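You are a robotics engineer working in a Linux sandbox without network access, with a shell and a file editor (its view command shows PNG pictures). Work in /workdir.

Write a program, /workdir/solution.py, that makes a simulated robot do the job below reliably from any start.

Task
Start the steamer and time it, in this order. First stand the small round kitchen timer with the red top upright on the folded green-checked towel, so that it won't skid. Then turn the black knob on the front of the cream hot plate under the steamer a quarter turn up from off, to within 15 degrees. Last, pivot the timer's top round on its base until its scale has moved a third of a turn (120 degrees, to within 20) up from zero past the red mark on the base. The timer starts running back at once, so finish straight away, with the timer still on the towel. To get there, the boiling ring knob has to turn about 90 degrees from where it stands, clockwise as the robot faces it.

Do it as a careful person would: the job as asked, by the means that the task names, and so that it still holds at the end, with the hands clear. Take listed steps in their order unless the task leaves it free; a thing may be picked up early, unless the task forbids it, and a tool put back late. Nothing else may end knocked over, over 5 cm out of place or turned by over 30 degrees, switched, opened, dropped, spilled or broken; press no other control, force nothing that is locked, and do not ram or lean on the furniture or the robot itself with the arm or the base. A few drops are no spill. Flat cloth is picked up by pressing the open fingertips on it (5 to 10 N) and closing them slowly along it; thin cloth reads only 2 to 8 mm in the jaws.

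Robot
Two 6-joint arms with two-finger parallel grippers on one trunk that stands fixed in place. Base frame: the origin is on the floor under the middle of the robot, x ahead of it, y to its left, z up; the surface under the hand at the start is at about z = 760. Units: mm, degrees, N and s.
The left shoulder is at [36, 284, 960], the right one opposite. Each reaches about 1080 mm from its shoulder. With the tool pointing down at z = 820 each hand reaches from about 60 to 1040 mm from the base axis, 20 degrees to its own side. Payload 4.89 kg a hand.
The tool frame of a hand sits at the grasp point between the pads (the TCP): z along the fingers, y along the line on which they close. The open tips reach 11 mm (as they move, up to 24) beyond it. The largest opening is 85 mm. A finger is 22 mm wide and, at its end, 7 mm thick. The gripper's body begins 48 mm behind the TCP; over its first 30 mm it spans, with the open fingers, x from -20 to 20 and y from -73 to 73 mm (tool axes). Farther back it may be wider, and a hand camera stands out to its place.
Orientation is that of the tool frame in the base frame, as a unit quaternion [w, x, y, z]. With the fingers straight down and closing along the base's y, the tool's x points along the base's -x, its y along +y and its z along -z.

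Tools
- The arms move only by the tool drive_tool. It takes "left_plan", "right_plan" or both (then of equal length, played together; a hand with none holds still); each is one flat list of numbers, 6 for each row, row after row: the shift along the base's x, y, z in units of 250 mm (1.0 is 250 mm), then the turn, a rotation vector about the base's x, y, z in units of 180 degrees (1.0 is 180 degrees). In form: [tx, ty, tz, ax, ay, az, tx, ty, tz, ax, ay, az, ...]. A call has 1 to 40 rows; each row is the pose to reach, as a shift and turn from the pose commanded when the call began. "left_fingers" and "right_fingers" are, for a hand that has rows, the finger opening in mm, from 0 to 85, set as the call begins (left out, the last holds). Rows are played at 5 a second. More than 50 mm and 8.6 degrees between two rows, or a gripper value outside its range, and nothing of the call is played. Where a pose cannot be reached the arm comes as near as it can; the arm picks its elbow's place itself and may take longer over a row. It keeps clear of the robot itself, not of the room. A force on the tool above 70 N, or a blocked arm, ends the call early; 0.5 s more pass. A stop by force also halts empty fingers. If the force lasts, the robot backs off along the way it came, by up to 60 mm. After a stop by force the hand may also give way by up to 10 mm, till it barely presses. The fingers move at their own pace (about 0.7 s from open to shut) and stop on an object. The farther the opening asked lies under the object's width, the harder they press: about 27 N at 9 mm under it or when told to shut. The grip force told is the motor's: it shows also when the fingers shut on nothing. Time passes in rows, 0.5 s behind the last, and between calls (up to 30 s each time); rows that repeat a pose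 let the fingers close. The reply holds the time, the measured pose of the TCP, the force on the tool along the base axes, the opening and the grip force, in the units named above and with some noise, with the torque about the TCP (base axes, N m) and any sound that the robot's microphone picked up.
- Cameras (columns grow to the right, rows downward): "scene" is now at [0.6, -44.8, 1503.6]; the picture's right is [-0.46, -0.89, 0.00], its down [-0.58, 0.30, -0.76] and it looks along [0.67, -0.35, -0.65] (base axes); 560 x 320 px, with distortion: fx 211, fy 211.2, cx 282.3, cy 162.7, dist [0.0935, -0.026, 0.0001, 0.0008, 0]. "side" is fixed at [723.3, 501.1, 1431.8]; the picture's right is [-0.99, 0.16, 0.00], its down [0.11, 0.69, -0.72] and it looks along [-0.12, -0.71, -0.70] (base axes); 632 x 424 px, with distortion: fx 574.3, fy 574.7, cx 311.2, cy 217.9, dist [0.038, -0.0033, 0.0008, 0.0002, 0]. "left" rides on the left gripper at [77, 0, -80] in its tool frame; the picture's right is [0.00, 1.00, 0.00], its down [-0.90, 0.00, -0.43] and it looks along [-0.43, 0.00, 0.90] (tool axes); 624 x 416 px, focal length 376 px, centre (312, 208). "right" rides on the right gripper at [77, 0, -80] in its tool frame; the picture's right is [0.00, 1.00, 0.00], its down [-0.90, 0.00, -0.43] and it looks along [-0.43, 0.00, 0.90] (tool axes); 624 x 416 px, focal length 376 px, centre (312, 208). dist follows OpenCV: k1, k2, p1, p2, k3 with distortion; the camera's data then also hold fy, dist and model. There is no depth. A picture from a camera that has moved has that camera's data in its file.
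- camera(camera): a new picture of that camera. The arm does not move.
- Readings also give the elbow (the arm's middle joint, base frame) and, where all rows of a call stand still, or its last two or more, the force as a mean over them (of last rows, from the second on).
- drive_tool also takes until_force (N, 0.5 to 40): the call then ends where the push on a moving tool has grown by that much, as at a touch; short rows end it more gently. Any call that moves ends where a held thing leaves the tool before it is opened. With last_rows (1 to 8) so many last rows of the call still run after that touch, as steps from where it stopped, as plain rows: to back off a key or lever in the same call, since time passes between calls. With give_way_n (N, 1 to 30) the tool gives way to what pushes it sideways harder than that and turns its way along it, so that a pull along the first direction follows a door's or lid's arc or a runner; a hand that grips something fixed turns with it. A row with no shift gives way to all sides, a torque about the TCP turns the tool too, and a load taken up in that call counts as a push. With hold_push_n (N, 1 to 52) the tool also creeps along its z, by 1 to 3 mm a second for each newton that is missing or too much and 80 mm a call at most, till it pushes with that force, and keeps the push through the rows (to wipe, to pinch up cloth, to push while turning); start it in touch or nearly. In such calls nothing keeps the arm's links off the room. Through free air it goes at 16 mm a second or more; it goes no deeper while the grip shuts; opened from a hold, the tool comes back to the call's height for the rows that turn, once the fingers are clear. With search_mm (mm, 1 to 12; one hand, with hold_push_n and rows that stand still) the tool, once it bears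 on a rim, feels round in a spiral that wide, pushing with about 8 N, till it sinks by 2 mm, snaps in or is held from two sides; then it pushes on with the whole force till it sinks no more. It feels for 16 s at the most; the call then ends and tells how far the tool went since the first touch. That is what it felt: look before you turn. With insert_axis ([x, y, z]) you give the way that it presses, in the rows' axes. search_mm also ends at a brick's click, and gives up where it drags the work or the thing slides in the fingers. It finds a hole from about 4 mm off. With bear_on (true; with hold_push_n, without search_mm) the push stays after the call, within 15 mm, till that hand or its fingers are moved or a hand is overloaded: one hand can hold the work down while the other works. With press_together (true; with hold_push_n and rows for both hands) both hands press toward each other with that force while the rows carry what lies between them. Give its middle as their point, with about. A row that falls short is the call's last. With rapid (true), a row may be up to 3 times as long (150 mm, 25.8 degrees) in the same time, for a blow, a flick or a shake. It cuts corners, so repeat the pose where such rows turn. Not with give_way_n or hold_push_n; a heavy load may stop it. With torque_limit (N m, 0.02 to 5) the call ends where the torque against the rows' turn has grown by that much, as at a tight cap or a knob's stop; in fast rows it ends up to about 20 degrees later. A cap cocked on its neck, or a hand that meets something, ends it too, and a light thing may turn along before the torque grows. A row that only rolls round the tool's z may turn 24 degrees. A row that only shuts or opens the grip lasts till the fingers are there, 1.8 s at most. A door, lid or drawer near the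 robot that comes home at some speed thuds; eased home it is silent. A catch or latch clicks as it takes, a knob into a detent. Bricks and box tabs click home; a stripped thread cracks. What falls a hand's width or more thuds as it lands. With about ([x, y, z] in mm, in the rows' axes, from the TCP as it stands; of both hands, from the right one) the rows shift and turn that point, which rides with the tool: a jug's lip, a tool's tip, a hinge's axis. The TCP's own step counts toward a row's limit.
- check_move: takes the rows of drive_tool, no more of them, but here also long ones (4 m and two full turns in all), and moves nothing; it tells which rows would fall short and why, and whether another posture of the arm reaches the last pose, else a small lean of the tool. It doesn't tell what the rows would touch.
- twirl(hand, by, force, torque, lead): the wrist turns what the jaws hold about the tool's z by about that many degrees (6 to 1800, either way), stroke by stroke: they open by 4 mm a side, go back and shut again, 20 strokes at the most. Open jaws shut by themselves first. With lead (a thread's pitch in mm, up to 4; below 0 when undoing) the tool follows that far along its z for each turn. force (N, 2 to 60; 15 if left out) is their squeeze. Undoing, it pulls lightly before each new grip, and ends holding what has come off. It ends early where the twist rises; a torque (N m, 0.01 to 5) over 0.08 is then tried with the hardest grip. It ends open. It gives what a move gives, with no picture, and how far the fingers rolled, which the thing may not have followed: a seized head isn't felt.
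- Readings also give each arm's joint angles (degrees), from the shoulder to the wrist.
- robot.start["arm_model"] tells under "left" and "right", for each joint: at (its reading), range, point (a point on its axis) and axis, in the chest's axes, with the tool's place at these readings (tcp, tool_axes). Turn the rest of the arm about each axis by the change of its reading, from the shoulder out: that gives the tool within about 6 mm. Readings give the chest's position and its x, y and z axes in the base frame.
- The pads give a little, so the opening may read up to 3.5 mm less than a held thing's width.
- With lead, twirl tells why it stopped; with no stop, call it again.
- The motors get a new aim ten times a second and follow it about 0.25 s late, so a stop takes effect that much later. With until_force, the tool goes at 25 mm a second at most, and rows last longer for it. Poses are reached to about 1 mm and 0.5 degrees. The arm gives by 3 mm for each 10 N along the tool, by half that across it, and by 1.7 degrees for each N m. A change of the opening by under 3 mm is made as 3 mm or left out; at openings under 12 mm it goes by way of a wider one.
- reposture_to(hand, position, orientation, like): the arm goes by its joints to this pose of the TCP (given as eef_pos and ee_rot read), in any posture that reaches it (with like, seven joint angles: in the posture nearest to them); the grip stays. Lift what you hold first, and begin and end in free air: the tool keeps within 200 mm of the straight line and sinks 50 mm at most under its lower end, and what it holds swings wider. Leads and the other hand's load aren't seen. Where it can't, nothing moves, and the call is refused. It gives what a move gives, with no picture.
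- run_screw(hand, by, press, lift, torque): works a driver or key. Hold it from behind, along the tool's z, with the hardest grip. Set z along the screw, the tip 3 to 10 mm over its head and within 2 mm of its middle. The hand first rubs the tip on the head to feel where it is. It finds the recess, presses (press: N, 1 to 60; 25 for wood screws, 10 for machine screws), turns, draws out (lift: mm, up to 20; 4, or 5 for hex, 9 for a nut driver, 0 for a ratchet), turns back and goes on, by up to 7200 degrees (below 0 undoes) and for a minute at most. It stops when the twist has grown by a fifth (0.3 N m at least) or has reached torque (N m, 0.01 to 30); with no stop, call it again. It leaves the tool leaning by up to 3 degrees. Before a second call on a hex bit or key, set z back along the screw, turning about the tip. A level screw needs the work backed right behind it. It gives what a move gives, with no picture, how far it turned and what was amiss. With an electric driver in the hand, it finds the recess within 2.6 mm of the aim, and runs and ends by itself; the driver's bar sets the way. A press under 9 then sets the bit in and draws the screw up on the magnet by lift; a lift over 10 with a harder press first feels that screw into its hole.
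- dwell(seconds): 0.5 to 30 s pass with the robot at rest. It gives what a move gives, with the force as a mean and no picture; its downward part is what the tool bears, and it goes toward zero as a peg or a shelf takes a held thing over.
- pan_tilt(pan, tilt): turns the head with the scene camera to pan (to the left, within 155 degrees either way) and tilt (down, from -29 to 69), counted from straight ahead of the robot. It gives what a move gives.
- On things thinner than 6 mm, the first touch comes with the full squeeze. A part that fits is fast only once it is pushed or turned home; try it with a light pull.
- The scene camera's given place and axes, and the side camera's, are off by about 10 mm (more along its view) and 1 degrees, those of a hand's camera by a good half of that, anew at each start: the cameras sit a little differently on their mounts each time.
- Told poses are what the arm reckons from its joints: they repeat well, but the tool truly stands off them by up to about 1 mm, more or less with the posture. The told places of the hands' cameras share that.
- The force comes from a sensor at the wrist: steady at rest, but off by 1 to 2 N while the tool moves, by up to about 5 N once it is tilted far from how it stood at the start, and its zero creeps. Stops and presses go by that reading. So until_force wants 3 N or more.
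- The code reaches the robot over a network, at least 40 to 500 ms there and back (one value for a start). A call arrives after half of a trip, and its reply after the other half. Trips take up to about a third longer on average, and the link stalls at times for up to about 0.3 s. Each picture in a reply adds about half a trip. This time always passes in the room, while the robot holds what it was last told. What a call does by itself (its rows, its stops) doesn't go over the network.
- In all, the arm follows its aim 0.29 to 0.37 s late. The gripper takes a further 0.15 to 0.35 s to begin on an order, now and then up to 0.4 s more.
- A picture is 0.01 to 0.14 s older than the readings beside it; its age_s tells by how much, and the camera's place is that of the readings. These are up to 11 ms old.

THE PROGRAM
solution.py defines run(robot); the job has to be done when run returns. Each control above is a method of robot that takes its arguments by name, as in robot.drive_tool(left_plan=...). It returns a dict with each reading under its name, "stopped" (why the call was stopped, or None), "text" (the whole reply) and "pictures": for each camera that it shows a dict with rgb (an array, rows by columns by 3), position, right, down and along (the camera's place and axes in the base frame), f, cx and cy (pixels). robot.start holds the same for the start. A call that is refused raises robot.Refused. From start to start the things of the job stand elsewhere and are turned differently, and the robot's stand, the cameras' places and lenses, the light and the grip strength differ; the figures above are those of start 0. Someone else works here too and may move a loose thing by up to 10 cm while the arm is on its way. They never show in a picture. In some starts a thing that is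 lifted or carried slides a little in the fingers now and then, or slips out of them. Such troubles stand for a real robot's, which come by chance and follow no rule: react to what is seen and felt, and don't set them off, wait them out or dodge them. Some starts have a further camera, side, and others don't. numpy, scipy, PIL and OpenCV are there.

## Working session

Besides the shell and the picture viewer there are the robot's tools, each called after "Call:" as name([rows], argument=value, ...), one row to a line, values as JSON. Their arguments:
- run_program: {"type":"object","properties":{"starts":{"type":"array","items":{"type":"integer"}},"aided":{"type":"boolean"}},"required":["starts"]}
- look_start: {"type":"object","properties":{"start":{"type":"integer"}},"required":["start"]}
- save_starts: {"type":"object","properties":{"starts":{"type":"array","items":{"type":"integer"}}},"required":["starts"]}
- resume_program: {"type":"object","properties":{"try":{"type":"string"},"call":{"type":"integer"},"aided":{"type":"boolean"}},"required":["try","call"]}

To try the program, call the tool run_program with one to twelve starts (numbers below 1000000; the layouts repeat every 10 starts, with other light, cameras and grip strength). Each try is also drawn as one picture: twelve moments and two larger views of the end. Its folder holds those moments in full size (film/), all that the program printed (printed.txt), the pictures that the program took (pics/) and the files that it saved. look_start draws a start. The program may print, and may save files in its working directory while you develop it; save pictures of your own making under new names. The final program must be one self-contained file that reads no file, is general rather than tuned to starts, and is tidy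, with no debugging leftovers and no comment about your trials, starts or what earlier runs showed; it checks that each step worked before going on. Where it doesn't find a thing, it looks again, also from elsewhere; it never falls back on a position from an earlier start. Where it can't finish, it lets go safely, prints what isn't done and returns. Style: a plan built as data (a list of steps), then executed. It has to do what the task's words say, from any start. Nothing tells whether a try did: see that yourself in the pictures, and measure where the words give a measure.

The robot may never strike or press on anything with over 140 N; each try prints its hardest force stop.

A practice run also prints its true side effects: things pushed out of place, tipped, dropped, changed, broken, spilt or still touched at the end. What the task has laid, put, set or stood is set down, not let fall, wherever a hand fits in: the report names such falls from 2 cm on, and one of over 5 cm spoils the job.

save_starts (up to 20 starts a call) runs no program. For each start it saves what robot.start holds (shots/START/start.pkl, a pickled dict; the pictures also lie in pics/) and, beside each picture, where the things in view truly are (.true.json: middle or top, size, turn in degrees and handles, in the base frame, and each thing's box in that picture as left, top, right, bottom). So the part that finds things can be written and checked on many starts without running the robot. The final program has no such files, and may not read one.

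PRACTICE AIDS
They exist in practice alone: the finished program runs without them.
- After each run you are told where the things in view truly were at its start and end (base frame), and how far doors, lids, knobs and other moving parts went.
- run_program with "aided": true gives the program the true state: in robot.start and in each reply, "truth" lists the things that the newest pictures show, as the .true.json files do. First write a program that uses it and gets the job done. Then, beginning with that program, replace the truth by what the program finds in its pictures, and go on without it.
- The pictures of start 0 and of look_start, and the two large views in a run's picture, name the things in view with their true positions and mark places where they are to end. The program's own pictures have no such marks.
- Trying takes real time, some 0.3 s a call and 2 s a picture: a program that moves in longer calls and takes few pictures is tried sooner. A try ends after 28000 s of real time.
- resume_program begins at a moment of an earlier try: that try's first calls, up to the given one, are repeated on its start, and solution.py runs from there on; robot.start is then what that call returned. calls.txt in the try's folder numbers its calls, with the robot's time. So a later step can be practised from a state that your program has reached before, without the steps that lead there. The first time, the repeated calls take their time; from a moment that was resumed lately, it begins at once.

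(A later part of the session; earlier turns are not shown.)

```bash
cd /workdir; cat > lst.py <<'E'
import pickle,json,glob,sys
for s in range(20):
    d=pickle.load(open(f'shots/{s}/start.pkl','rb'))
    th={}
    for f in glob.glob(f'shots/{s}/pics/*.true.json'):
        for t in json.load(open(f))['things']: th[t['name']]=t
    print('==',s,list(d['pictures']),d['left_eef_pos'],d['right_eef_pos'],d['head pan, tilt'],d['chest position'],d['left_ee_rot'],d['right_ee_rot'])
    for n,t in th.items():
        print('   ',n,{k:v for k,v in t.items() if k not in('name','box','corners','own_corners')})
E
python3 lst.py
```

```text
== 0 ['scene', 'right', 'left', 'side'] [522.2, 203.6, 1013.8] [627.2, -279.5, 1049.5] [-27.4, 40.9] [-0.2, 0.0, 960.1] [0.0, 0.0, 1.0, 0.0] [0.0, 0.0, 1.0, 0.0]
    kitchen timer {'centre': [665.0, 81.0, 777.0], 'size': [62.0, 62.0, 34.0], 'yaw': 26.0, 'tilt': 0, 'foot_top_z': [760.0, 794.0]}
    folded tea towel {'centre': [607.0, -107.0, 768.0], 'size': [158.0, 164.0, 17.0], 'yaw': -96.0, 'tilt': 0, 'foot_top_z': [759.0, 777.0]}
    boiling ring knob {'centre': [870.0, -160.0, 805.0], 'handles': [[863.0, -160.0, 805.0]], 'moves': 'turns', 'axis': [1.0, 0.0, 0.0], 'pivot': [879.0, -160.0, 805.0], 'now': 0.0, 'shut_open': [0.0, 165.0]}
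    dial {'centre': [665.0, 81.0, 808.0], 'moves': 'turns', 'axis': [0.0, 0.0, -1.0], 'pivot': [665.0, 81.0, 799.0], 'now': 0.0, 'shut_open': [0.0, 355.0]}
    dish cloth {'centre': [794.0, -429.0, 774.0], 'top_z': 814.0, 'lies_open': 0.33}
    cheese bowl {'centre': [785.0, 348.0, 794.0], 'size': [143.0, 141.0, 67.0], 'yaw': -50.0, 'tilt': 0, 'foot_top_z': [760.0, 827.0]}
    teaspoon {'centre': [785.0, 215.0, 767.0], 'size': [140.0, 29.0, 14.0], 'yaw': 7.0, 'tilt': 0, 'foot_top_z': [760.0, 774.0], 'handles': [[766.0, 212.0, 767.0]]}
    lower steamer tray {'centre': [1060.0, -160.0, 1090.0], 'size': [579.0, 453.0, 180.0], 'yaw': -90.0, 'tilt': 0, 'foot_top_z': [1000.0, 1180.0], 'handles': [[1060.0, -439.0, 1170.0], [1060.0, 119.0, 1170.0]]}
== 1 ['scene', 'right', 'left', 'side'] [609.7, 195.7, 1047.3] [578.4, -267.5, 1064.5] [1.1, 43.1] [0.2, -0.1, 959.9] [-0.001, 0.001, 1.0, 0.001] [0.0, 0.001, 1.0, -0.001]
    kitchen timer {'centre': [793.0, 84.0, 777.0], 'size': [62.0, 62.0, 34.0], 'yaw': 118.0, 'tilt': 0, 'foot_top_z': [760.0, 794.0]}
    folded tea towel {'centre': [619.0, -186.0, 768.0], 'size': [158.0, 164.0, 17.0], 'yaw': -156.0, 'tilt': 0, 'foot_top_z': [759.0, 777.0]}
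    boiling ring knob {'centre': [920.0, -160.0, 805.0], 'handles': [[913.0, -160.0, 805.0]], 'moves': 'turns', 'axis': [1.0, 0.0, 0.0], 'pivot': [929.0, -160.0, 805.0], 'now': 0.0, 'shut_open': [0.0, 165.0]}
    dial {'centre': [793.0, 84.0, 808.0], 'moves': 'turns', 'axis': [0.0, 0.0, -1.0], 'pivot': [793.0, 84.0, 799.0], 'now': 0.0, 'shut_open': [0.0, 355.0]}
    cheese bowl {'centre': [835.0, 348.0, 794.0], 'size': [143.0, 141.0, 67.0], 'yaw': -50.0, 'tilt': 0, 'foot_top_z': [760.0, 827.0]}
    teaspoon {'centre': [835.0, 215.0, 767.0], 'size': [140.0, 29.0, 14.0], 'yaw': 7.0, 'tilt': 0, 'foot_top_z': [760.0, 774.0], 'handles': [[816.0, 212.0, 767.0]]}
    dish cloth {'centre': [844.0, -429.0, 774.0], 'top_z': 814.0, 'lies_open': 0.33}
== 2 ['scene', 'right', 'left', 'side'] [592.9, 207.4, 977.0] [615.2, -342.5, 1056.8] [1.2, 41.1] [-0.0, 0.0, 960.0] [0.001, 0.0, 1.0, 0.0] [0.0, 0.001, 1.0, 0.0]
    kitchen timer {'centre': [606.0, 111.0, 777.0], 'size': [62.0, 62.0, 34.0], 'yaw': -83.0, 'tilt': 0, 'foot_top_z': [760.0, 794.0]}
    folded tea towel {'centre': [563.0, -151.0, 768.0], 'size': [158.0, 164.0, 17.0], 'yaw': 124.0, 'tilt': 0, 'foot_top_z': [759.0, 777.0]}
    boiling ring knob {'centre': [870.0, -160.0, 805.0], 'handles': [[863.0, -160.0, 805.0]], 'moves': 'turns', 'axis': [1.0, 0.0, 0.0], 'pivot': [879.0, -160.0, 805.0], 'now': 0.0, 'shut_open': [0.0, 165.0]}
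    dial {'centre': [606.0, 111.0, 808.0], 'moves': 'turns', 'axis': [0.0, 0.0, -1.0], 'pivot': [606.0, 111.0, 799.0], 'now': 0.0, 'shut_open': [0.0, 355.0]}
    teaspoon {'centre': [785.0, 215.0, 767.0], 'size': [140.0, 29.0, 14.0], 'yaw': 7.0, 'tilt': 0, 'foot_top_z': [760.0, 774.0], 'handles': [[766.0, 212.0, 767.0]]}
    cheese bowl {'centre': [785.0, 348.0, 794.0], 'size': [143.0, 141.0, 67.0], 'yaw': -50.0, 'tilt': 0, 'foot_top_z': [760.0, 827.0]}
    dish cloth {'centre': [794.0, -429.0, 774.0], 'top_z': 814.0, 'lies_open': 0.33}
== 3 ['scene', 'right', 'left', 'side'] [524.2, 198.6, 1022.3] [694.1, -230.5, 986.3] [20.8, 42.5] [0.0, -0.1, 959.9] [0.0, 0.0, 1.0, 0.0] [0.0, 0.0, 1.0, 0.0]
    kitchen timer {'centre': [709.0, 191.0, 777.0], 'size': [62.0, 62.0, 34.0], 'yaw': -81.0, 'tilt': 0, 'foot_top_z': [760.0, 794.0]}
    folded tea towel {'centre': [617.0, 33.0, 768.0], 'size': [158.0, 164.0, 17.0], 'yaw': 121.0, 'tilt': 0, 'foot_top_z': [759.0, 777.0]}
    boiling ring knob {'centre': [920.0, -160.0, 805.0], 'handles': [[913.0, -160.0, 805.0]], 'moves': 'turns', 'axis': [1.0, 0.0, 0.0], 'pivot': [929.0, -160.0, 805.0], 'now': 0.0, 'shut_open': [0.0, 165.0]}
    dial {'centre': [709.0, 191.0, 808.0], 'moves': 'turns', 'axis': [0.0, 0.0, -1.0], 'pivot': [709.0, 191.0, 799.0], 'now': 0.0, 'shut_open': [0.0, 355.0]}
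    dish cloth {'centre': [844.0, -429.0, 774.0], 'top_z': 814.0, 'lies_open': 0.33}
    cheese bowl {'centre': [835.0, 348.0, 794.0], 'size': [143.0, 141.0, 67.0], 'yaw': -50.0, 'tilt': 0, 'foot_top_z': [760.0, 827.0]}
    teaspoon {'centre': [835.0, 215.0, 767.0], 'size': [140.0, 29.0, 14.0], 'yaw': 7.0, 'tilt': 0, 'foot_top_z': [760.0, 774.0], 'handles': [[816.0, 212.0, 767.0]]}
    lower steamer tray {'centre': [1110.0, -160.0, 1090.0], 'size': [579.0, 453.0, 180.0], 'yaw': -90.0, 'tilt': 0, 'foot_top_z': [1000.0, 1180.0], 'handles': [[1110.0, -439.0, 1170.0], [1110.0, 119.0, 1170.0]]}
    steamer pot {'centre': [1110.0, -160.0, 961.0], 'size': [579.0, 453.0, 206.0], 'yaw': -90.0, 'tilt': 0, 'foot_top_z': [858.0, 1064.0], 'handles': [[1110.0, -439.0, 1054.0], [1110.0, 119.0, 1054.0]]}
== 4 ['scene', 'right', 'left', 'side'] [567.9, 258.8, 978.9] [609.1, -227.4, 1014.5] [6.0, 38.7] [0.0, 0.0, 960.2] [0.0, 0.0, 1.0, 0.0] [0.0, 0.0, 1.0, 0.0]
    kitchen timer {'centre': [614.0, 247.0, 777.0], 'size': [62.0, 62.0, 34.0], 'yaw': -103.0, 'tilt': 0, 'foot_top_z': [760.0, 794.0]}
    folded tea towel {'centre': [598.0, -47.0, 768.0], 'size': [158.0, 164.0, 17.0], 'yaw': -1.0, 'tilt': 0, 'foot_top_z': [759.0, 777.0]}
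    boiling ring knob {'centre': [920.0, -160.0, 805.0], 'handles': [[913.0, -160.0, 805.0]], 'moves': 'turns', 'axis': [1.0, 0.0, 0.0], 'pivot': [929.0, -160.0, 805.0], 'now': 0.0, 'shut_open': [0.0, 165.0]}
    dial {'centre': [614.0, 247.0, 808.0], 'moves': 'turns', 'axis': [0.0, 0.0, -1.0], 'pivot': [614.0, 247.0, 799.0], 'now': 0.0, 'shut_open': [0.0, 355.0]}
    cheese bowl {'centre': [835.0, 348.0, 794.0], 'size': [143.0, 141.0, 67.0], 'yaw': -50.0, 'tilt': 0, 'foot_top_z': [760.0, 827.0]}
    teaspoon {'centre': [835.0, 215.0, 767.0], 'size': [140.0, 29.0, 14.0], 'yaw': 7.0, 'tilt': 0, 'foot_top_z': [760.0, 774.0], 'handles': [[816.0, 212.0, 767.0]]}
    dish cloth {'centre': [844.0, -429.0, 774.0], 'top_z': 814.0, 'lies_open': 0.33}
== 5 ['scene', 'right', 'left', 'side'] [560.3, 233.4, 984.5] [515.8, -219.3, 992.9] [-8.1, 48.9] [-0.0, -0.0, 960.0] [-0.001, 0.0, 1.0, 0.0] [0.0, 0.0, 1.0, 0.0]
    kitchen timer {'centre': [979.0, 148.0, 777.0], 'size': [62.0, 62.0, 34.0], 'yaw': 180.0, 'tilt': 0, 'foot_top_z': [760.0, 794.0]}
    folded tea towel {'centre': [668.0, 60.0, 768.0], 'size': [158.0, 164.0, 17.0], 'yaw': 69.0, 'tilt': 0, 'foot_top_z': [759.0, 777.0]}
    boiling ring knob {'centre': [970.0, -160.0, 805.0], 'handles': [[963.0, -160.0, 805.0]], 'moves': 'turns', 'axis': [1.0, 0.0, 0.0], 'pivot': [979.0, -160.0, 805.0], 'now': 0.0, 'shut_open': [0.0, 165.0]}
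    dial {'centre': [979.0, 148.0, 808.0], 'moves': 'turns', 'axis': [0.0, 0.0, -1.0], 'pivot': [979.0, 148.0, 799.0], 'now': 0.0, 'shut_open': [0.0, 355.0]}
    cheese bowl {'centre': [885.0, 348.0, 794.0], 'size': [143.0, 141.0, 67.0], 'yaw': -50.0, 'tilt': 0, 'foot_top_z': [760.0, 827.0]}
    teaspoon {'centre': [885.0, 215.0, 767.0], 'size': [140.0, 29.0, 14.0], 'yaw': 7.0, 'tilt': 0, 'foot_top_z': [760.0, 774.0], 'handles': [[866.0, 212.0, 767.0]]}
== 6 ['scene', 'right', 'left', 'side'] [676.6, 303.6, 973.5] [603.5, -221.5, 1002.2] [10.9, 55.5] [-0.1, 0.1, 960.1] [0.0, 0.0, 1.0, 0.0] [0.0, 0.0, 1.0, 0.0]
    kitchen timer {'centre': [701.0, 159.0, 777.0], 'size': [62.0, 62.0, 34.0], 'yaw': 45.0, 'tilt': 0, 'foot_top_z': [760.0, 794.0]}
    folded tea towel {'centre': [651.0, -56.0, 768.0], 'size': [158.0, 164.0, 17.0], 'yaw': 13.0, 'tilt': 0, 'foot_top_z': [759.0, 777.0]}
    boiling ring knob {'centre': [970.0, -160.0, 805.0], 'handles': [[963.0, -160.0, 805.0]], 'moves': 'turns', 'axis': [1.0, 0.0, 0.0], 'pivot': [979.0, -160.0, 805.0], 'now': 0.0, 'shut_open': [0.0, 165.0]}
    dial {'centre': [701.0, 159.0, 808.0], 'moves': 'turns', 'axis': [0.0, 0.0, -1.0], 'pivot': [701.0, 159.0, 799.0], 'now': 0.0, 'shut_open': [0.0, 355.0]}
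    cheese bowl {'centre': [885.0, 348.0, 794.0], 'size': [143.0, 141.0, 67.0], 'yaw': -50.0, 'tilt': 0, 'foot_top_z': [760.0, 827.0]}
    teaspoon {'centre': [885.0, 215.0, 767.0], 'size': [140.0, 29.0, 14.0], 'yaw': 7.0, 'tilt': 0, 'foot_top_z': [760.0, 774.0], 'handles': [[866.0, 212.0, 767.0]]}
    dish cloth {'centre': [894.0, -430.0, 774.0], 'top_z': 814.0, 'lies_open': 0.33}
    part-topped muffin tin {'centre': [940.0, 598.0, 776.0], 'size': [186.0, 268.0, 32.0], 'yaw': 127.0, 'tilt': 0, 'foot_top_z': [760.0, 792.0]}
    fully topped muffin tin {'centre': [1052.0, 448.0, 776.0], 'size': [186.0, 268.0, 32.0], 'yaw': 127.0, 'tilt': 0, 'foot_top_z': [760.0, 792.0]}
== 7 ['scene', 'right', 'left', 'side'] [589.6, 221.7, 1067.7] [681.0, -350.3, 1074.2] [-15.0, 38.5] [0.0, -0.0, 959.9] [0.0, 0.0, 1.0, 0.0] [0.001, 0.0, 1.0, -0.002]
    kitchen timer {'centre': [799.0, 120.0, 777.0], 'size': [62.0, 62.0, 34.0], 'yaw': 68.0, 'tilt': 0, 'foot_top_z': [760.0, 794.0]}
    folded tea towel {'centre': [676.0, -74.0, 768.0], 'size': [158.0, 164.0, 17.0], 'yaw': 54.0, 'tilt': 0, 'foot_top_z': [759.0, 777.0]}
    boiling ring knob {'centre': [870.0, -160.0, 805.0], 'handles': [[863.0, -160.0, 805.0]], 'moves': 'turns', 'axis': [1.0, 0.0, 0.0], 'pivot': [879.0, -160.0, 805.0], 'now': 0.0, 'shut_open': [0.0, 165.0]}
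    dial {'centre': [799.0, 120.0, 808.0], 'moves': 'turns', 'axis': [0.0, 0.0, -1.0], 'pivot': [799.0, 120.0, 799.0], 'now': 0.0, 'shut_open': [0.0, 355.0]}
    dish cloth {'centre': [794.0, -429.0, 774.0], 'top_z': 814.0, 'lies_open': 0.33}
    cheese bowl {'centre': [785.0, 348.0, 794.0], 'size': [143.0, 141.0, 67.0], 'yaw': -50.0, 'tilt': 0, 'foot_top_z': [760.0, 827.0]}
    teaspoon {'centre': [785.0, 215.0, 767.0], 'size': [140.0, 29.0, 14.0], 'yaw': 7.0, 'tilt': 0, 'foot_top_z': [760.0, 774.0], 'handles': [[766.0, 212.0, 767.0]]}
    lower steamer tray {'centre': [1060.0, -160.0, 1090.0], 'size': [579.0, 453.0, 180.0], 'yaw': -90.0, 'tilt': 0, 'foot_top_z': [1000.0, 1180.0], 'handles': [[1060.0, -439.0, 1170.0], [1060.0, 119.0, 1170.0]]}
    steamer lid {'centre': [1060.0, -160.0, 1224.0], 'size': [452.0, 452.0, 227.0], 'yaw': -90.0, 'tilt': 0, 'foot_top_z': [1110.0, 1337.0], 'handles': [[1060.0, -160.0, 1328.0]]}
== 8 ['scene', 'right', 'left', 'side'] [573.8, 185.1, 1048.2] [558.0, -398.6, 975.5] [-18.2, 42.4] [-0.1, 0.2, 960.2] [0.0, 0.0, 1.0, 0.0] [0.0, 0.0, 1.0, 0.0]
    kitchen timer {'centre': [817.0, -65.0, 777.0], 'size': [62.0, 62.0, 34.0], 'yaw': -68.0, 'tilt': 0, 'foot_top_z': [760.0, 794.0]}
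    folded tea towel {'centre': [645.0, -126.0, 768.0], 'size': [158.0, 164.0, 17.0], 'yaw': 120.0, 'tilt': 0, 'foot_top_z': [759.0, 777.0]}
    boiling ring knob {'centre': [920.0, -160.0, 805.0], 'handles': [[913.0, -160.0, 805.0]], 'moves': 'turns', 'axis': [1.0, 0.0, 0.0], 'pivot': [929.0, -160.0, 805.0], 'now': 0.0, 'shut_open': [0.0, 165.0]}
    dial {'centre': [817.0, -65.0, 808.0], 'moves': 'turns', 'axis': [0.0, 0.0, -1.0], 'pivot': [817.0, -65.0, 799.0], 'now': 0.0, 'shut_open': [0.0, 355.0]}
    dish cloth {'centre': [844.0, -429.0, 774.0], 'top_z': 814.0, 'lies_open': 0.33}
    teaspoon {'centre': [835.0, 215.0, 767.0], 'size': [140.0, 29.0, 14.0], 'yaw': 7.0, 'tilt': 0, 'foot_top_z': [760.0, 774.0], 'handles': [[816.0, 213.0, 767.0]]}
    cheese bowl {'centre': [835.0, 348.0, 794.0], 'size': [143.0, 141.0, 67.0], 'yaw': -50.0, 'tilt': 0, 'foot_top_z': [760.0, 827.0]}
== 9 ['scene', 'right', 'left', 'side'] [572.7, 308.8, 1064.1] [635.3, -331.7, 1035.1] [-7.7, 40.6] [0.1, -0.2, 960.1] [0.001, 0.0, 1.0, 0.0] [0.0, 0.0, 1.0, 0.0]
    kitchen timer {'centre': [625.0, 199.0, 777.0], 'size': [62.0, 62.0, 34.0], 'yaw': 129.0, 'tilt': 0, 'foot_top_z': [760.0, 794.0]}
    folded tea towel {'centre': [579.0, -50.0, 768.0], 'size': [158.0, 164.0, 17.0], 'yaw': 103.0, 'tilt': 0, 'foot_top_z': [759.0, 777.0]}
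    boiling ring knob {'centre': [870.0, -160.0, 805.0], 'handles': [[863.0, -160.0, 805.0]], 'moves': 'turns', 'axis': [1.0, 0.0, 0.0], 'pivot': [879.0, -160.0, 805.0], 'now': 0.0, 'shut_open': [0.0, 165.0]}
    dial {'centre': [625.0, 199.0, 808.0], 'moves': 'turns', 'axis': [0.0, 0.0, -1.0], 'pivot': [625.0, 199.0, 799.0], 'now': 0.0, 'shut_open': [0.0, 355.0]}
    dish cloth {'centre': [794.0, -429.0, 774.0], 'top_z': 814.0, 'lies_open': 0.33}
    cheese bowl {'centre': [785.0, 348.0, 794.0], 'size': [143.0, 141.0, 67.0], 'yaw': -50.0, 'tilt': 0, 'foot_top_z': [760.0, 827.0]}
    teaspoon {'centre': [785.0, 215.0, 767.0], 'size': [140.0, 29.0, 14.0], 'yaw': 7.0, 'tilt': 0, 'foot_top_z': [760.0, 774.0], 'handles': [[766.0, 212.0, 767.0]]}
== 10 ['scene', 'right', 'left', 'side'] [539.0, 155.8, 1011.1] [712.9, -364.1, 994.5] [15.2, 45.6] [0.0, -0.1, 959.8] [0.001, 0.0, 1.0, 0.001] [0.001, 0.0, 1.0, -0.002]
    kitchen timer {'centre': [665.0, 81.0, 777.0], 'size': [62.0, 62.0, 34.0], 'yaw': 26.0, 'tilt': 0, 'foot_top_z': [760.0, 794.0]}
    folded tea towel {'centre': [607.0, -107.0, 768.0], 'size': [158.0, 164.0, 17.0], 'yaw': -96.0, 'tilt': 0, 'foot_top_z': [759.0, 777.0]}
    boiling ring knob {'centre': [870.0, -160.0, 805.0], 'handles': [[863.0, -160.0, 805.0]], 'moves': 'turns', 'axis': [1.0, 0.0, 0.0], 'pivot': [879.0, -160.0, 805.0], 'now': 0.0, 'shut_open': [0.0, 165.0]}
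    dial {'centre': [665.0, 81.0, 808.0], 'moves': 'turns', 'axis': [0.0, 0.0, -1.0], 'pivot': [665.0, 81.0, 799.0], 'now': 0.0, 'shut_open': [0.0, 355.0]}
    dish cloth {'centre': [794.0, -429.0, 774.0], 'top_z': 814.0, 'lies_open': 0.33}
    teaspoon {'centre': [785.0, 215.0, 767.0], 'size': [140.0, 29.0, 14.0], 'yaw': 7.0, 'tilt': 0, 'foot_top_z': [760.0, 774.0], 'handles': [[766.0, 212.0, 767.0]]}
    cheese bowl {'centre': [785.0, 348.0, 794.0], 'size': [143.0, 141.0, 67.0], 'yaw': -50.0, 'tilt': 0, 'foot_top_z': [760.0, 827.0]}
    lower steamer tray {'centre': [1060.0, -160.0, 1090.0], 'size': [579.0, 453.0, 180.0], 'yaw': -90.0, 'tilt': 0, 'foot_top_z': [1000.0, 1180.0], 'handles': [[1060.0, -439.0, 1170.0], [1060.0, 119.0, 1170.0]]}
    steamer pot {'centre': [1060.0, -160.0, 961.0], 'size': [579.0, 453.0, 206.0], 'yaw': -90.0, 'tilt': 0, 'foot_top_z': [858.0, 1064.0], 'handles': [[1060.0, -439.0, 1054.0], [1060.0, 119.0, 1054.0]]}
    boiling ring {'centre': [1060.0, -160.0, 809.0], 'size': [360.0, 360.0, 98.0], 'yaw': -90.0, 'tilt': 0, 'foot_top_z': [760.0, 858.0]}
== 11 ['scene', 'right', 'left', 'side'] [534.6, 169.3, 1073.0] [646.2, -339.7, 985.9] [-22.7, 40.3] [-0.1, -0.1, 960.0] [0.0, 0.0, 1.0, 0.0] [0.0, 0.0, 1.0, 0.0]
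    kitchen timer {'centre': [793.0, 84.0, 777.0], 'size': [62.0, 62.0, 34.0], 'yaw': 118.0, 'tilt': 0, 'foot_top_z': [760.0, 794.0]}
    folded tea towel {'centre': [619.0, -186.0, 768.0], 'size': [158.0, 164.0, 17.0], 'yaw': -156.0, 'tilt': 0, 'foot_top_z': [759.0, 777.0]}
    boiling ring knob {'centre': [920.0, -160.0, 805.0], 'handles': [[913.0, -160.0, 805.0]], 'moves': 'turns', 'axis': [1.0, 0.0, 0.0], 'pivot': [929.0, -160.0, 805.0], 'now': 0.0, 'shut_open': [0.0, 165.0]}
    dial {'centre': [793.0, 84.0, 808.0], 'moves': 'turns', 'axis': [0.0, 0.0, -1.0], 'pivot': [793.0, 84.0, 799.0], 'now': 0.0, 'shut_open': [0.0, 355.0]}
    dish cloth {'centre': [844.0, -429.0, 774.0], 'top_z': 814.0, 'lies_open': 0.33}
    teaspoon {'centre': [835.0, 215.0, 767.0], 'size': [140.0, 29.0, 14.0], 'yaw': 7.0, 'tilt': 0, 'foot_top_z': [760.0, 774.0], 'handles': [[816.0, 212.0, 767.0]]}
    cheese bowl {'centre': [835.0, 348.0, 794.0], 'size': [143.0, 141.0, 67.0], 'yaw': -50.0, 'tilt': 0, 'foot_top_z': [760.0, 827.0]}
== 12 ['scene', 'right', 'left', 'side'] [714.9, 250.9, 971.2] [648.8, -414.1, 1007.0] [16.1, 42.6] [0.1, -0.2, 959.9] [0.0, 0.001, 1.0, 0.0] [0.0, 0.0, 1.0, 0.0]
    kitchen timer {'centre': [606.0, 111.0, 777.0], 'size': [62.0, 62.0, 34.0], 'yaw': -83.0, 'tilt': 0, 'foot_top_z': [760.0, 794.0]}
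    folded tea towel {'centre': [563.0, -151.0, 768.0], 'size': [158.0, 164.0, 17.0], 'yaw': 124.0, 'tilt': 0, 'foot_top_z': [759.0, 777.0]}
    boiling ring knob {'centre': [870.0, -160.0, 805.0], 'handles': [[863.0, -160.0, 805.0]], 'moves': 'turns', 'axis': [1.0, 0.0, 0.0], 'pivot': [879.0, -160.0, 805.0], 'now': 0.0, 'shut_open': [0.0, 165.0]}
    dial {'centre': [606.0, 111.0, 808.0], 'moves': 'turns', 'axis': [0.0, 0.0, -1.0], 'pivot': [606.0, 111.0, 799.0], 'now': 0.0, 'shut_open': [0.0, 355.0]}
    cheese bowl {'centre': [785.0, 348.0, 794.0], 'size': [143.0, 141.0, 67.0], 'yaw': -50.0, 'tilt': 0, 'foot_top_z': [760.0, 827.0]}
    teaspoon {'centre': [785.0, 215.0, 767.0], 'size': [140.0, 29.0, 14.0], 'yaw': 7.0, 'tilt': 0, 'foot_top_z': [760.0, 774.0], 'handles': [[766.0, 213.0, 767.0]]}
    dish cloth {'centre': [794.0, -429.0, 774.0], 'top_z': 814.0, 'lies_open': 0.33}
    fully topped muffin tin {'centre': [952.0, 448.0, 776.0], 'size': [186.0, 268.0, 32.0], 'yaw': 127.0, 'tilt': 0, 'foot_top_z': [760.0, 792.0]}
    part-topped muffin tin {'centre': [840.0, 598.0, 776.0], 'size': [186.0, 268.0, 32.0], 'yaw': 127.0, 'tilt': 0, 'foot_top_z': [760.0, 792.0]}
== 13 ['scene', 'right', 'left', 'side'] [668.7, 304.2, 990.9] [686.2, -345.3, 1012.1] [10.4, 47.7] [-0.1, 0.0, 959.9] [0.0, 0.0, 1.0, 0.0] [0.0, 0.0, 1.0, 0.0]
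    kitchen timer {'centre': [709.0, 191.0, 777.0], 'size': [62.0, 62.0, 34.0], 'yaw': -81.0, 'tilt': 0, 'foot_top_z': [760.0, 794.0]}
    folded tea towel {'centre': [617.0, 33.0, 768.0], 'size': [158.0, 164.0, 17.0], 'yaw': 121.0, 'tilt': 0, 'foot_top_z': [759.0, 777.0]}
    boiling ring knob {'centre': [920.0, -160.0, 805.0], 'handles': [[913.0, -160.0, 805.0]], 'moves': 'turns', 'axis': [1.0, 0.0, 0.0], 'pivot': [929.0, -160.0, 805.0], 'now': 0.0, 'shut_open': [0.0, 165.0]}
    dial {'centre': [709.0, 191.0, 808.0], 'moves': 'turns', 'axis': [0.0, 0.0, -1.0], 'pivot': [709.0, 191.0, 799.0], 'now': 0.0, 'shut_open': [0.0, 355.0]}
    cheese bowl {'centre': [835.0, 348.0, 794.0], 'size': [143.0, 141.0, 67.0], 'yaw': -50.0, 'tilt': 0, 'foot_top_z': [760.0, 827.0]}
    dish cloth {'centre': [844.0, -429.0, 774.0], 'top_z': 814.0, 'lies_open': 0.33}
    teaspoon {'centre': [835.0, 215.0, 767.0], 'size': [140.0, 29.0, 14.0], 'yaw': 7.0, 'tilt': 0, 'foot_top_z': [760.0, 774.0], 'handles': [[816.0, 212.0, 767.0]]}
    fully topped muffin tin {'centre': [1002.0, 448.0, 776.0], 'size': [186.0, 268.0, 32.0], 'yaw': 127.0, 'tilt': 0, 'foot_top_z': [760.0, 792.0]}
    part-topped muffin tin {'centre': [890.0, 598.0, 776.0], 'size': [186.0, 268.0, 32.0], 'yaw': 127.0, 'tilt': 0, 'foot_top_z': [760.0, 792.0]}
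== 14 ['scene', 'right', 'left', 'side'] [531.7, 295.8, 1059.6] [540.5, -149.8, 1079.3] [-9.8, 54.1] [-0.3, 0.2, 960.1] [0.0, 0.001, 1.0, 0.001] [0.001, 0.001, 1.0, 0.0]
    kitchen timer {'centre': [614.0, 247.0, 777.0], 'size': [62.0, 62.0, 34.0], 'yaw': -103.0, 'tilt': 0, 'foot_top_z': [760.0, 794.0]}
    folded tea towel {'centre': [598.0, -47.0, 768.0], 'size': [158.0, 164.0, 17.0], 'yaw': -1.0, 'tilt': 0, 'foot_top_z': [759.0, 777.0]}
    boiling ring knob {'centre': [920.0, -160.0, 805.0], 'handles': [[913.0, -160.0, 805.0]], 'moves': 'turns', 'axis': [1.0, 0.0, 0.0], 'pivot': [929.0, -160.0, 805.0], 'now': 0.0, 'shut_open': [0.0, 165.0]}
    dial {'centre': [614.0, 247.0, 808.0], 'moves': 'turns', 'axis': [0.0, 0.0, -1.0], 'pivot': [614.0, 247.0, 799.0], 'now': 0.0, 'shut_open': [0.0, 355.0]}
    cheese bowl {'centre': [835.0, 348.0, 794.0], 'size': [143.0, 141.0, 67.0], 'yaw': -50.0, 'tilt': 0, 'foot_top_z': [760.0, 827.0]}
    teaspoon {'centre': [835.0, 215.0, 767.0], 'size': [140.0, 29.0, 14.0], 'yaw': 7.0, 'tilt': 0, 'foot_top_z': [760.0, 774.0], 'handles': [[816.0, 212.0, 767.0]]}
== 15 ['scene', 'right', 'left', 'side'] [719.0, 240.8, 984.1] [673.2, -267.5, 1001.6] [-0.4, 45.9] [-0.2, 0.1, 960.1] [0.001, 0.001, 1.0, 0.0] [0.0, 0.0, 1.0, 0.0]
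    kitchen timer {'centre': [979.0, 148.0, 777.0], 'size': [62.0, 62.0, 34.0], 'yaw': 180.0, 'tilt': 0, 'foot_top_z': [760.0, 794.0]}
    folded tea towel {'centre': [668.0, 60.0, 768.0], 'size': [158.0, 164.0, 17.0], 'yaw': 69.0, 'tilt': 0, 'foot_top_z': [759.0, 777.0]}
    boiling ring knob {'centre': [970.0, -160.0, 805.0], 'handles': [[963.0, -160.0, 805.0]], 'moves': 'turns', 'axis': [1.0, 0.0, 0.0], 'pivot': [979.0, -160.0, 805.0], 'now': 0.0, 'shut_open': [0.0, 165.0]}
    dial {'centre': [979.0, 148.0, 808.0], 'moves': 'turns', 'axis': [0.0, 0.0, -1.0], 'pivot': [979.0, 148.0, 799.0], 'now': 0.0, 'shut_open': [0.0, 355.0]}
    cheese bowl {'centre': [885.0, 348.0, 794.0], 'size': [143.0, 141.0, 67.0], 'yaw': -50.0, 'tilt': 0, 'foot_top_z': [760.0, 827.0]}
    teaspoon {'centre': [885.0, 215.0, 767.0], 'size': [140.0, 29.0, 14.0], 'yaw': 7.0, 'tilt': 0, 'foot_top_z': [760.0, 774.0], 'handles': [[866.0, 212.0, 767.0]]}
    dish cloth {'centre': [894.0, -430.0, 774.0], 'top_z': 814.0, 'lies_open': 0.33}
    fully topped muffin tin {'centre': [1052.0, 448.0, 776.0], 'size': [186.0, 268.0, 32.0], 'yaw': 127.0, 'tilt': 0, 'foot_top_z': [760.0, 792.0]}
== 16 ['scene', 'right', 'left', 'side'] [661.4, 224.7, 1052.8] [517.7, -216.2, 1058.1] [11.3, 55.3] [0.0, -0.1, 960.0] [0.0, 0.0, 1.0, 0.0] [0.0, 0.001, 1.0, 0.0]
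    kitchen timer {'centre': [701.0, 159.0, 777.0], 'size': [62.0, 62.0, 34.0], 'yaw': 45.0, 'tilt': 0, 'foot_top_z': [760.0, 794.0]}
    folded tea towel {'centre': [651.0, -56.0, 768.0], 'size': [158.0, 164.0, 17.0], 'yaw': 13.0, 'tilt': 0, 'foot_top_z': [759.0, 777.0]}
    boiling ring knob {'centre': [970.0, -160.0, 805.0], 'handles': [[963.0, -160.0, 805.0]], 'moves': 'turns', 'axis': [1.0, 0.0, 0.0], 'pivot': [979.0, -160.0, 805.0], 'now': 0.0, 'shut_open': [0.0, 165.0]}
    dial {'centre': [701.0, 159.0, 808.0], 'moves': 'turns', 'axis': [0.0, 0.0, -1.0], 'pivot': [701.0, 159.0, 799.0], 'now': 0.0, 'shut_open': [0.0, 355.0]}
    cheese bowl {'centre': [885.0, 348.0, 794.0], 'size': [143.0, 141.0, 67.0], 'yaw': -50.0, 'tilt': 0, 'foot_top_z': [760.0, 827.0]}
    teaspoon {'centre': [885.0, 215.0, 767.0], 'size': [140.0, 29.0, 14.0], 'yaw': 7.0, 'tilt': 0, 'foot_top_z': [760.0, 774.0], 'handles': [[866.0, 212.0, 767.0]]}
== 17 ['scene', 'right', 'left', 'side'] [624.8, 200.1, 1067.6] [501.9, -248.4, 1076.8] [18.2, 42.3] [-0.0, -0.0, 960.2] [0.001, 0.001, 1.0, 0.0] [-0.001, -0.001, 1.0, 0.001]
    kitchen timer {'centre': [799.0, 120.0, 777.0], 'size': [62.0, 62.0, 34.0], 'yaw': 68.0, 'tilt': 0, 'foot_top_z': [760.0, 794.0]}
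    folded tea towel {'centre': [676.0, -74.0, 768.0], 'size': [158.0, 164.0, 17.0], 'yaw': 54.0, 'tilt': 0, 'foot_top_z': [759.0, 777.0]}
    boiling ring knob {'centre': [870.0, -160.0, 805.0], 'handles': [[863.0, -160.0, 805.0]], 'moves': 'turns', 'axis': [1.0, 0.0, 0.0], 'pivot': [879.0, -160.0, 805.0], 'now': 0.0, 'shut_open': [0.0, 165.0]}
    dial {'centre': [799.0, 120.0, 808.0], 'moves': 'turns', 'axis': [0.0, 0.0, -1.0], 'pivot': [799.0, 120.0, 799.0], 'now': 0.0, 'shut_open': [0.0, 355.0]}
    cheese bowl {'centre': [785.0, 348.0, 794.0], 'size': [143.0, 141.0, 67.0], 'yaw': -50.0, 'tilt': 0, 'foot_top_z': [760.0, 827.0]}
    teaspoon {'centre': [785.0, 215.0, 767.0], 'size': [140.0, 29.0, 14.0], 'yaw': 7.0, 'tilt': 0, 'foot_top_z': [760.0, 774.0], 'handles': [[766.0, 212.0, 767.0]]}
== 18 ['scene', 'right', 'left', 'side'] [545.8, 125.8, 984.5] [675.3, -372.5, 1015.7] [-6.6, 47.8] [0.1, -0.0, 960.1] [0.0, 0.001, 1.0, 0.0] [0.001, 0.0, 1.0, -0.001]
    kitchen timer {'centre': [817.0, -65.0, 777.0], 'size': [62.0, 62.0, 34.0], 'yaw': -68.0, 'tilt': 0, 'foot_top_z': [760.0, 794.0]}
    folded tea towel {'centre': [645.0, -126.0, 768.0], 'size': [158.0, 164.0, 17.0], 'yaw': 120.0, 'tilt': 0, 'foot_top_z': [759.0, 777.0]}
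    boiling ring knob {'centre': [920.0, -160.0, 805.0], 'handles': [[913.0, -160.0, 805.0]], 'moves': 'turns', 'axis': [1.0, 0.0, 0.0], 'pivot': [929.0, -160.0, 805.0], 'now': 0.0, 'shut_open': [0.0, 165.0]}
    dial {'centre': [817.0, -65.0, 808.0], 'moves': 'turns', 'axis': [0.0, 0.0, -1.0], 'pivot': [817.0, -65.0, 799.0], 'now': 0.0, 'shut_open': [0.0, 355.0]}
    dish cloth {'centre': [844.0, -429.0, 774.0], 'top_z': 814.0, 'lies_open': 0.33}
    teaspoon {'centre': [835.0, 215.0, 767.0], 'size': [140.0, 29.0, 14.0], 'yaw': 7.0, 'tilt': 0, 'foot_top_z': [760.0, 774.0], 'handles': [[816.0, 212.0, 767.0]]}
    cheese bowl {'centre': [835.0, 348.0, 794.0], 'size': [143.0, 141.0, 67.0], 'yaw': -50.0, 'tilt': 0, 'foot_top_z': [760.0, 827.0]}
== 19 ['scene', 'right', 'left', 'side'] [664.2, 315.2, 997.9] [705.0, -246.2, 987.6] [13.3, 53.6] [0.1, 0.1, 959.9] [0.0, 0.0, 1.0, 0.0] [0.0, 0.0, 1.0, 0.0]
    kitchen timer {'centre': [625.0, 199.0, 777.0], 'size': [62.0, 62.0, 34.0], 'yaw': 129.0, 'tilt': 0, 'foot_top_z': [760.0, 794.0]}
    folded tea towel {'centre': [579.0, -50.0, 768.0], 'size': [158.0, 164.0, 17.0], 'yaw': 103.0, 'tilt': 0, 'foot_top_z': [759.0, 777.0]}
    boiling ring knob {'centre': [870.0, -160.0, 805.0], 'handles': [[863.0, -160.0, 805.0]], 'moves': 'turns', 'axis': [1.0, 0.0, 0.0], 'pivot': [879.0, -160.0, 805.0], 'now': 0.0, 'shut_open': [0.0, 165.0]}
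    dial {'centre': [625.0, 199.0, 808.0], 'moves': 'turns', 'axis': [0.0, 0.0, -1.0], 'pivot': [625.0, 199.0, 799.0], 'now': 0.0, 'shut_open': [0.0, 355.0]}
    cheese bowl {'centre': [785.0, 348.0, 794.0], 'size': [143.0, 141.0, 67.0], 'yaw': -50.0, 'tilt': 0, 'foot_top_z': [760.0, 827.0]}
    teaspoon {'centre': [785.0, 215.0, 767.0], 'size': [140.0, 29.0, 14.0], 'yaw': 7.0, 'tilt': 0, 'foot_top_z': [760.0, 774.0], 'handles': [[766.0, 212.0, 767.0]]}
    dish cloth {'centre': [794.0, -429.0, 774.0], 'top_z': 814.0, 'lies_open': 0.33}
    lower steamer tray {'centre': [1060.0, -160.0, 1090.0], 'size': [579.0, 453.0, 180.0], 'yaw': -90.0, 'tilt': 0, 'foot_top_z': [1000.0, 1180.0], 'handles': [[1060.0, -439.0, 1170.0], [1060.0, 119.0, 1170.0]]}
    steamer pot {'centre': [1060.0, -160.0, 961.0], 'size': [579.0, 453.0, 206.0], 'yaw': -90.0, 'tilt': 0, 'foot_top_z': [858.0, 1064.0], 'handles': [[1060.0, -439.0, 1054.0], [1060.0, 119.0, 1054.0]]}
    fully topped muffin tin {'centre': [952.0, 448.0, 776.0], 'size': [186.0, 268.0, 32.0], 'yaw': 127.0, 'tilt': 0, 'foot_top_z': [760.0, 792.0]}
    part-topped muffin tin {'centre': [840.0, 598.0, 776.0], 'size': [186.0, 268.0, 32.0], 'yaw': 127.0, 'tilt': 0, 'foot_top_z': [760.0, 792.0]}
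    boiling ring {'centre': [1060.0, -160.0, 809.0], 'size': [360.0, 360.0, 98.0], 'yaw': -90.0, 'tilt': 0, 'foot_top_z': [760.0, 858.0]}
    steamer lid {'centre': [1060.0, -160.0, 1224.0], 'size': [452.0, 452.0, 227.0], 'yaw': -90.0, 'tilt': 0, 'foot_top_z': [1110.0, 1337.0], 'handles': [[1060.0, -160.0, 1328.0]]}
```

```bash
cd /workdir; cat > mont.py <<'E'
import pickle,cv2,numpy as np,sys
def mont(ims,cols,path):
    h=max(i.shape[0] for i in ims);w=max(i.shape[1] for i in ims)
    rows=(len(ims)+cols-1)//cols
    M=np.zeros((rows*h,cols*w,3),np.uint8)
    for k,i in enumerate(ims):
        M[k//cols*h:k//cols*h+i.shape[0],k%cols*w:k%cols*w+i.shape[1]]=i
    cv2.imwrite(path,M[:,:,::-1])
if __name__=='__main__':
    D=[pickle.load(open(f'shots/{s}/start.pkl','rb')) for s in range(10)]
    mont([d['pictures']['scene']['rgb'] for d in D],3,'m_scene.png')
    mont([d['pictures'][c]['rgb'] for d in D[1:5] for c in('left','right')],2,'m_hand.png')
E
python3 mont.py
```

```text
(no output)
```

View /workdir/m_scene.png

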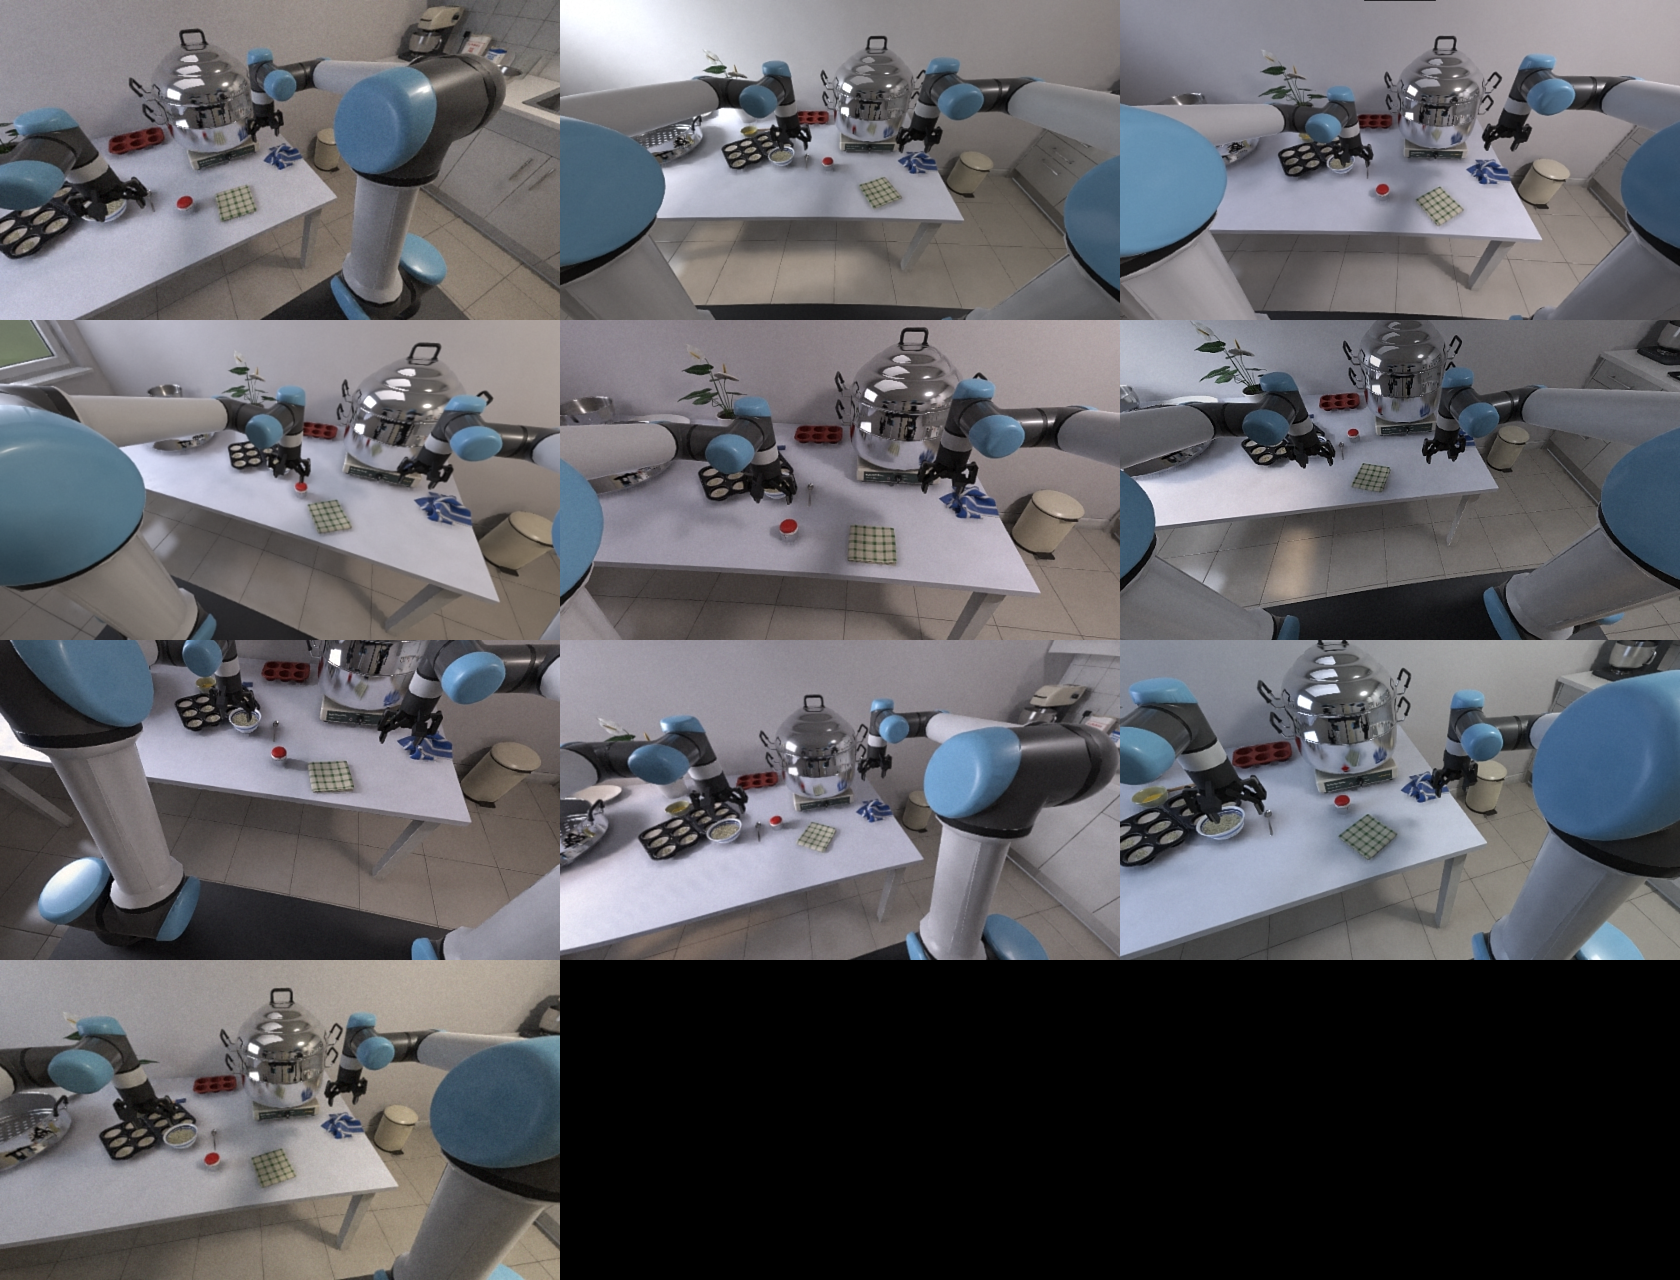

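View /workdir/m_hand.png

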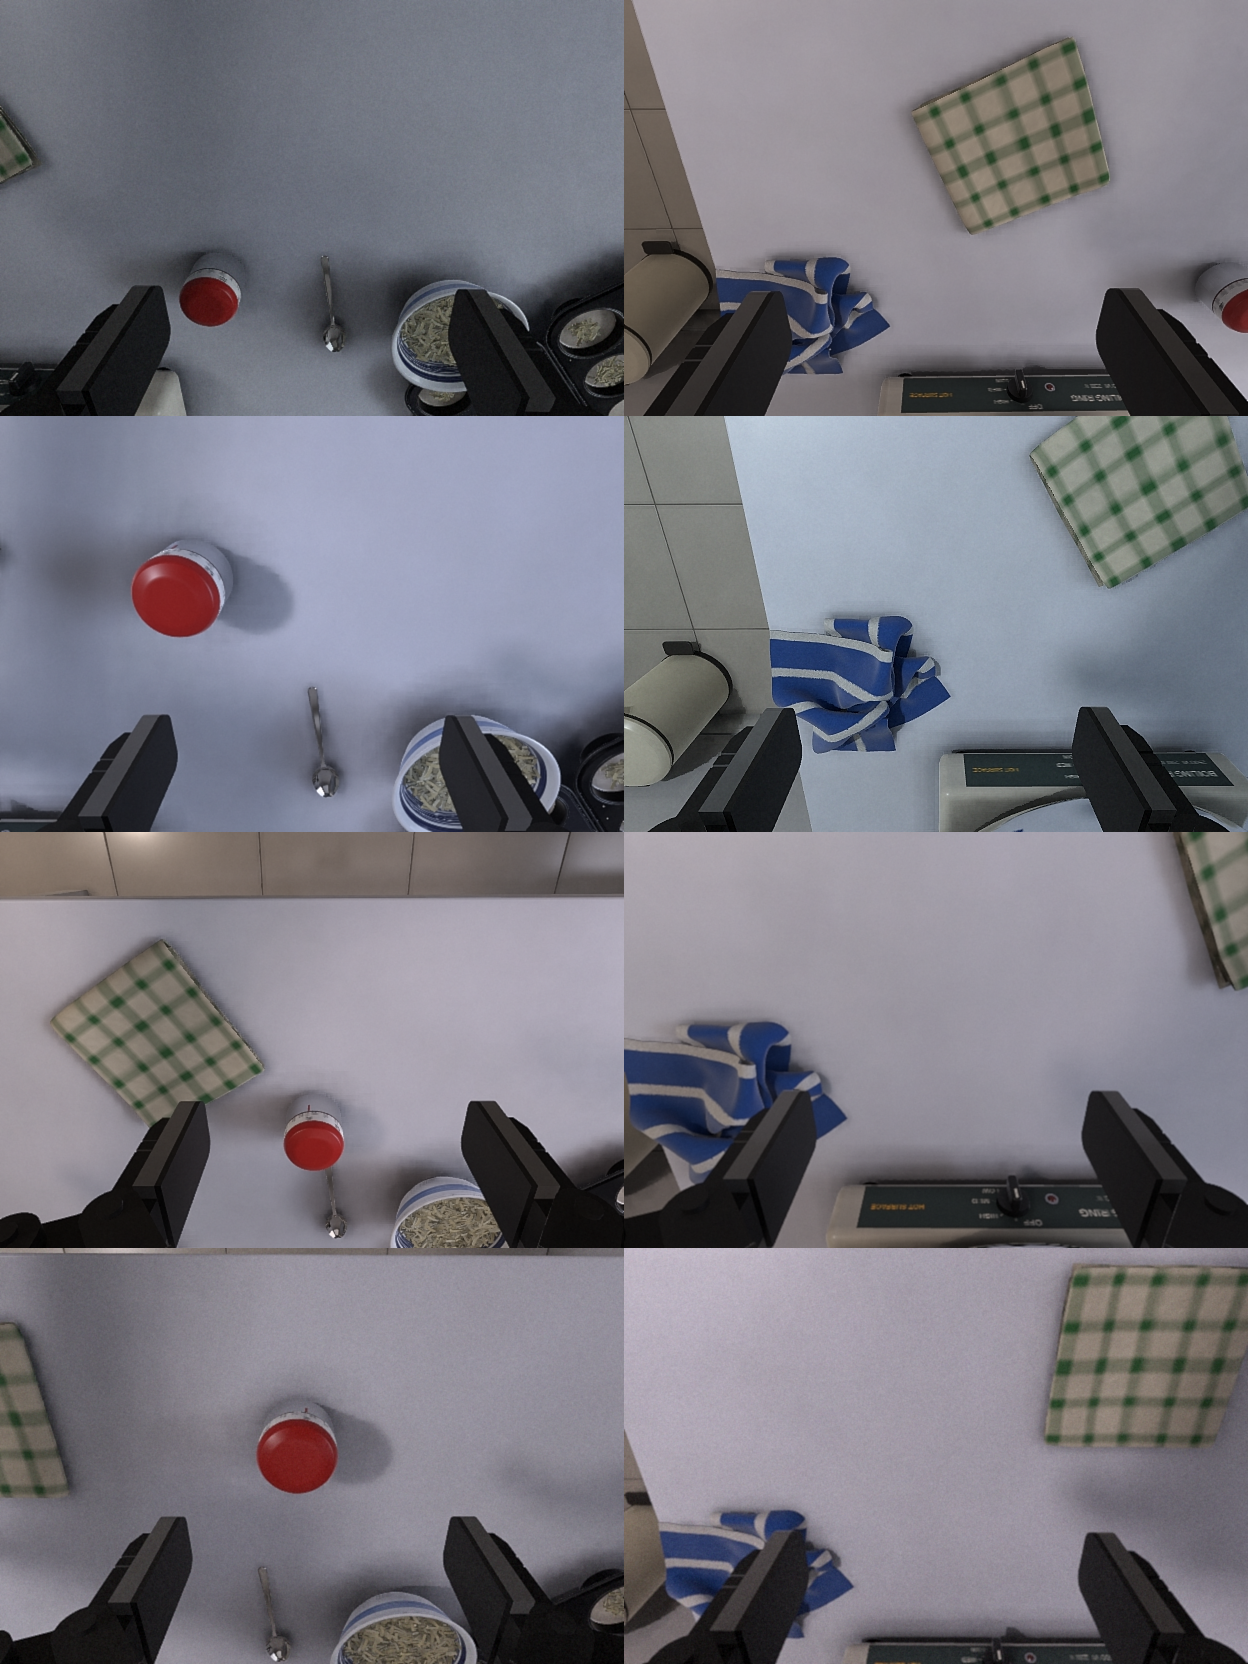

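Call:
look_start(start=5)

```text
t: 0.0
left_eef_pos: [560.3, 233.4, 984.5]
left_ee_rot: [-0.001, 0.0, 1.0, 0.0]
left_wrist_force: [0.0, 0.0, 0.0]
left_torque: [0.0, 0.0, 0.0]
left_width: 85.3
left_gripper_force: 0.0
left_joint angles: [5.9, 7.6, 0.0, 105.6, 113.2, 90.0, 5.9]
left_elbow: [116.0, 406.8, 1381.0]
right_eef_pos: [515.8, -219.3, 992.9]
right_ee_rot: [0.0, 0.0, 1.0, 0.0]
right_wrist_force: [0.0, 0.0, 0.0]
right_torque: [0.0, 0.0, 0.0]
right_width: 85.3
right_gripper_force: 0.0
right_joint angles: [8.1, 2.3, 0.0, 110.1, 112.5, 90.0, 8.1]
right_elbow: [75.8, -411.1, 1384.8]
chest position: [-0.0, -0.0, 960.0]
chest axes: [[1.0, -0.0002, 0.0], [0.0002, 1.0, 0.0], [0.0, 0.0, 1.0]]
head pan, tilt: [-8.1, 48.9]
pictures: runs/002_start5/pics/000_scene.png, runs/002_start5/pics/000_right.png, runs/002_start5/pics/000_left.png, runs/002_start5/pics/000_side.png
```

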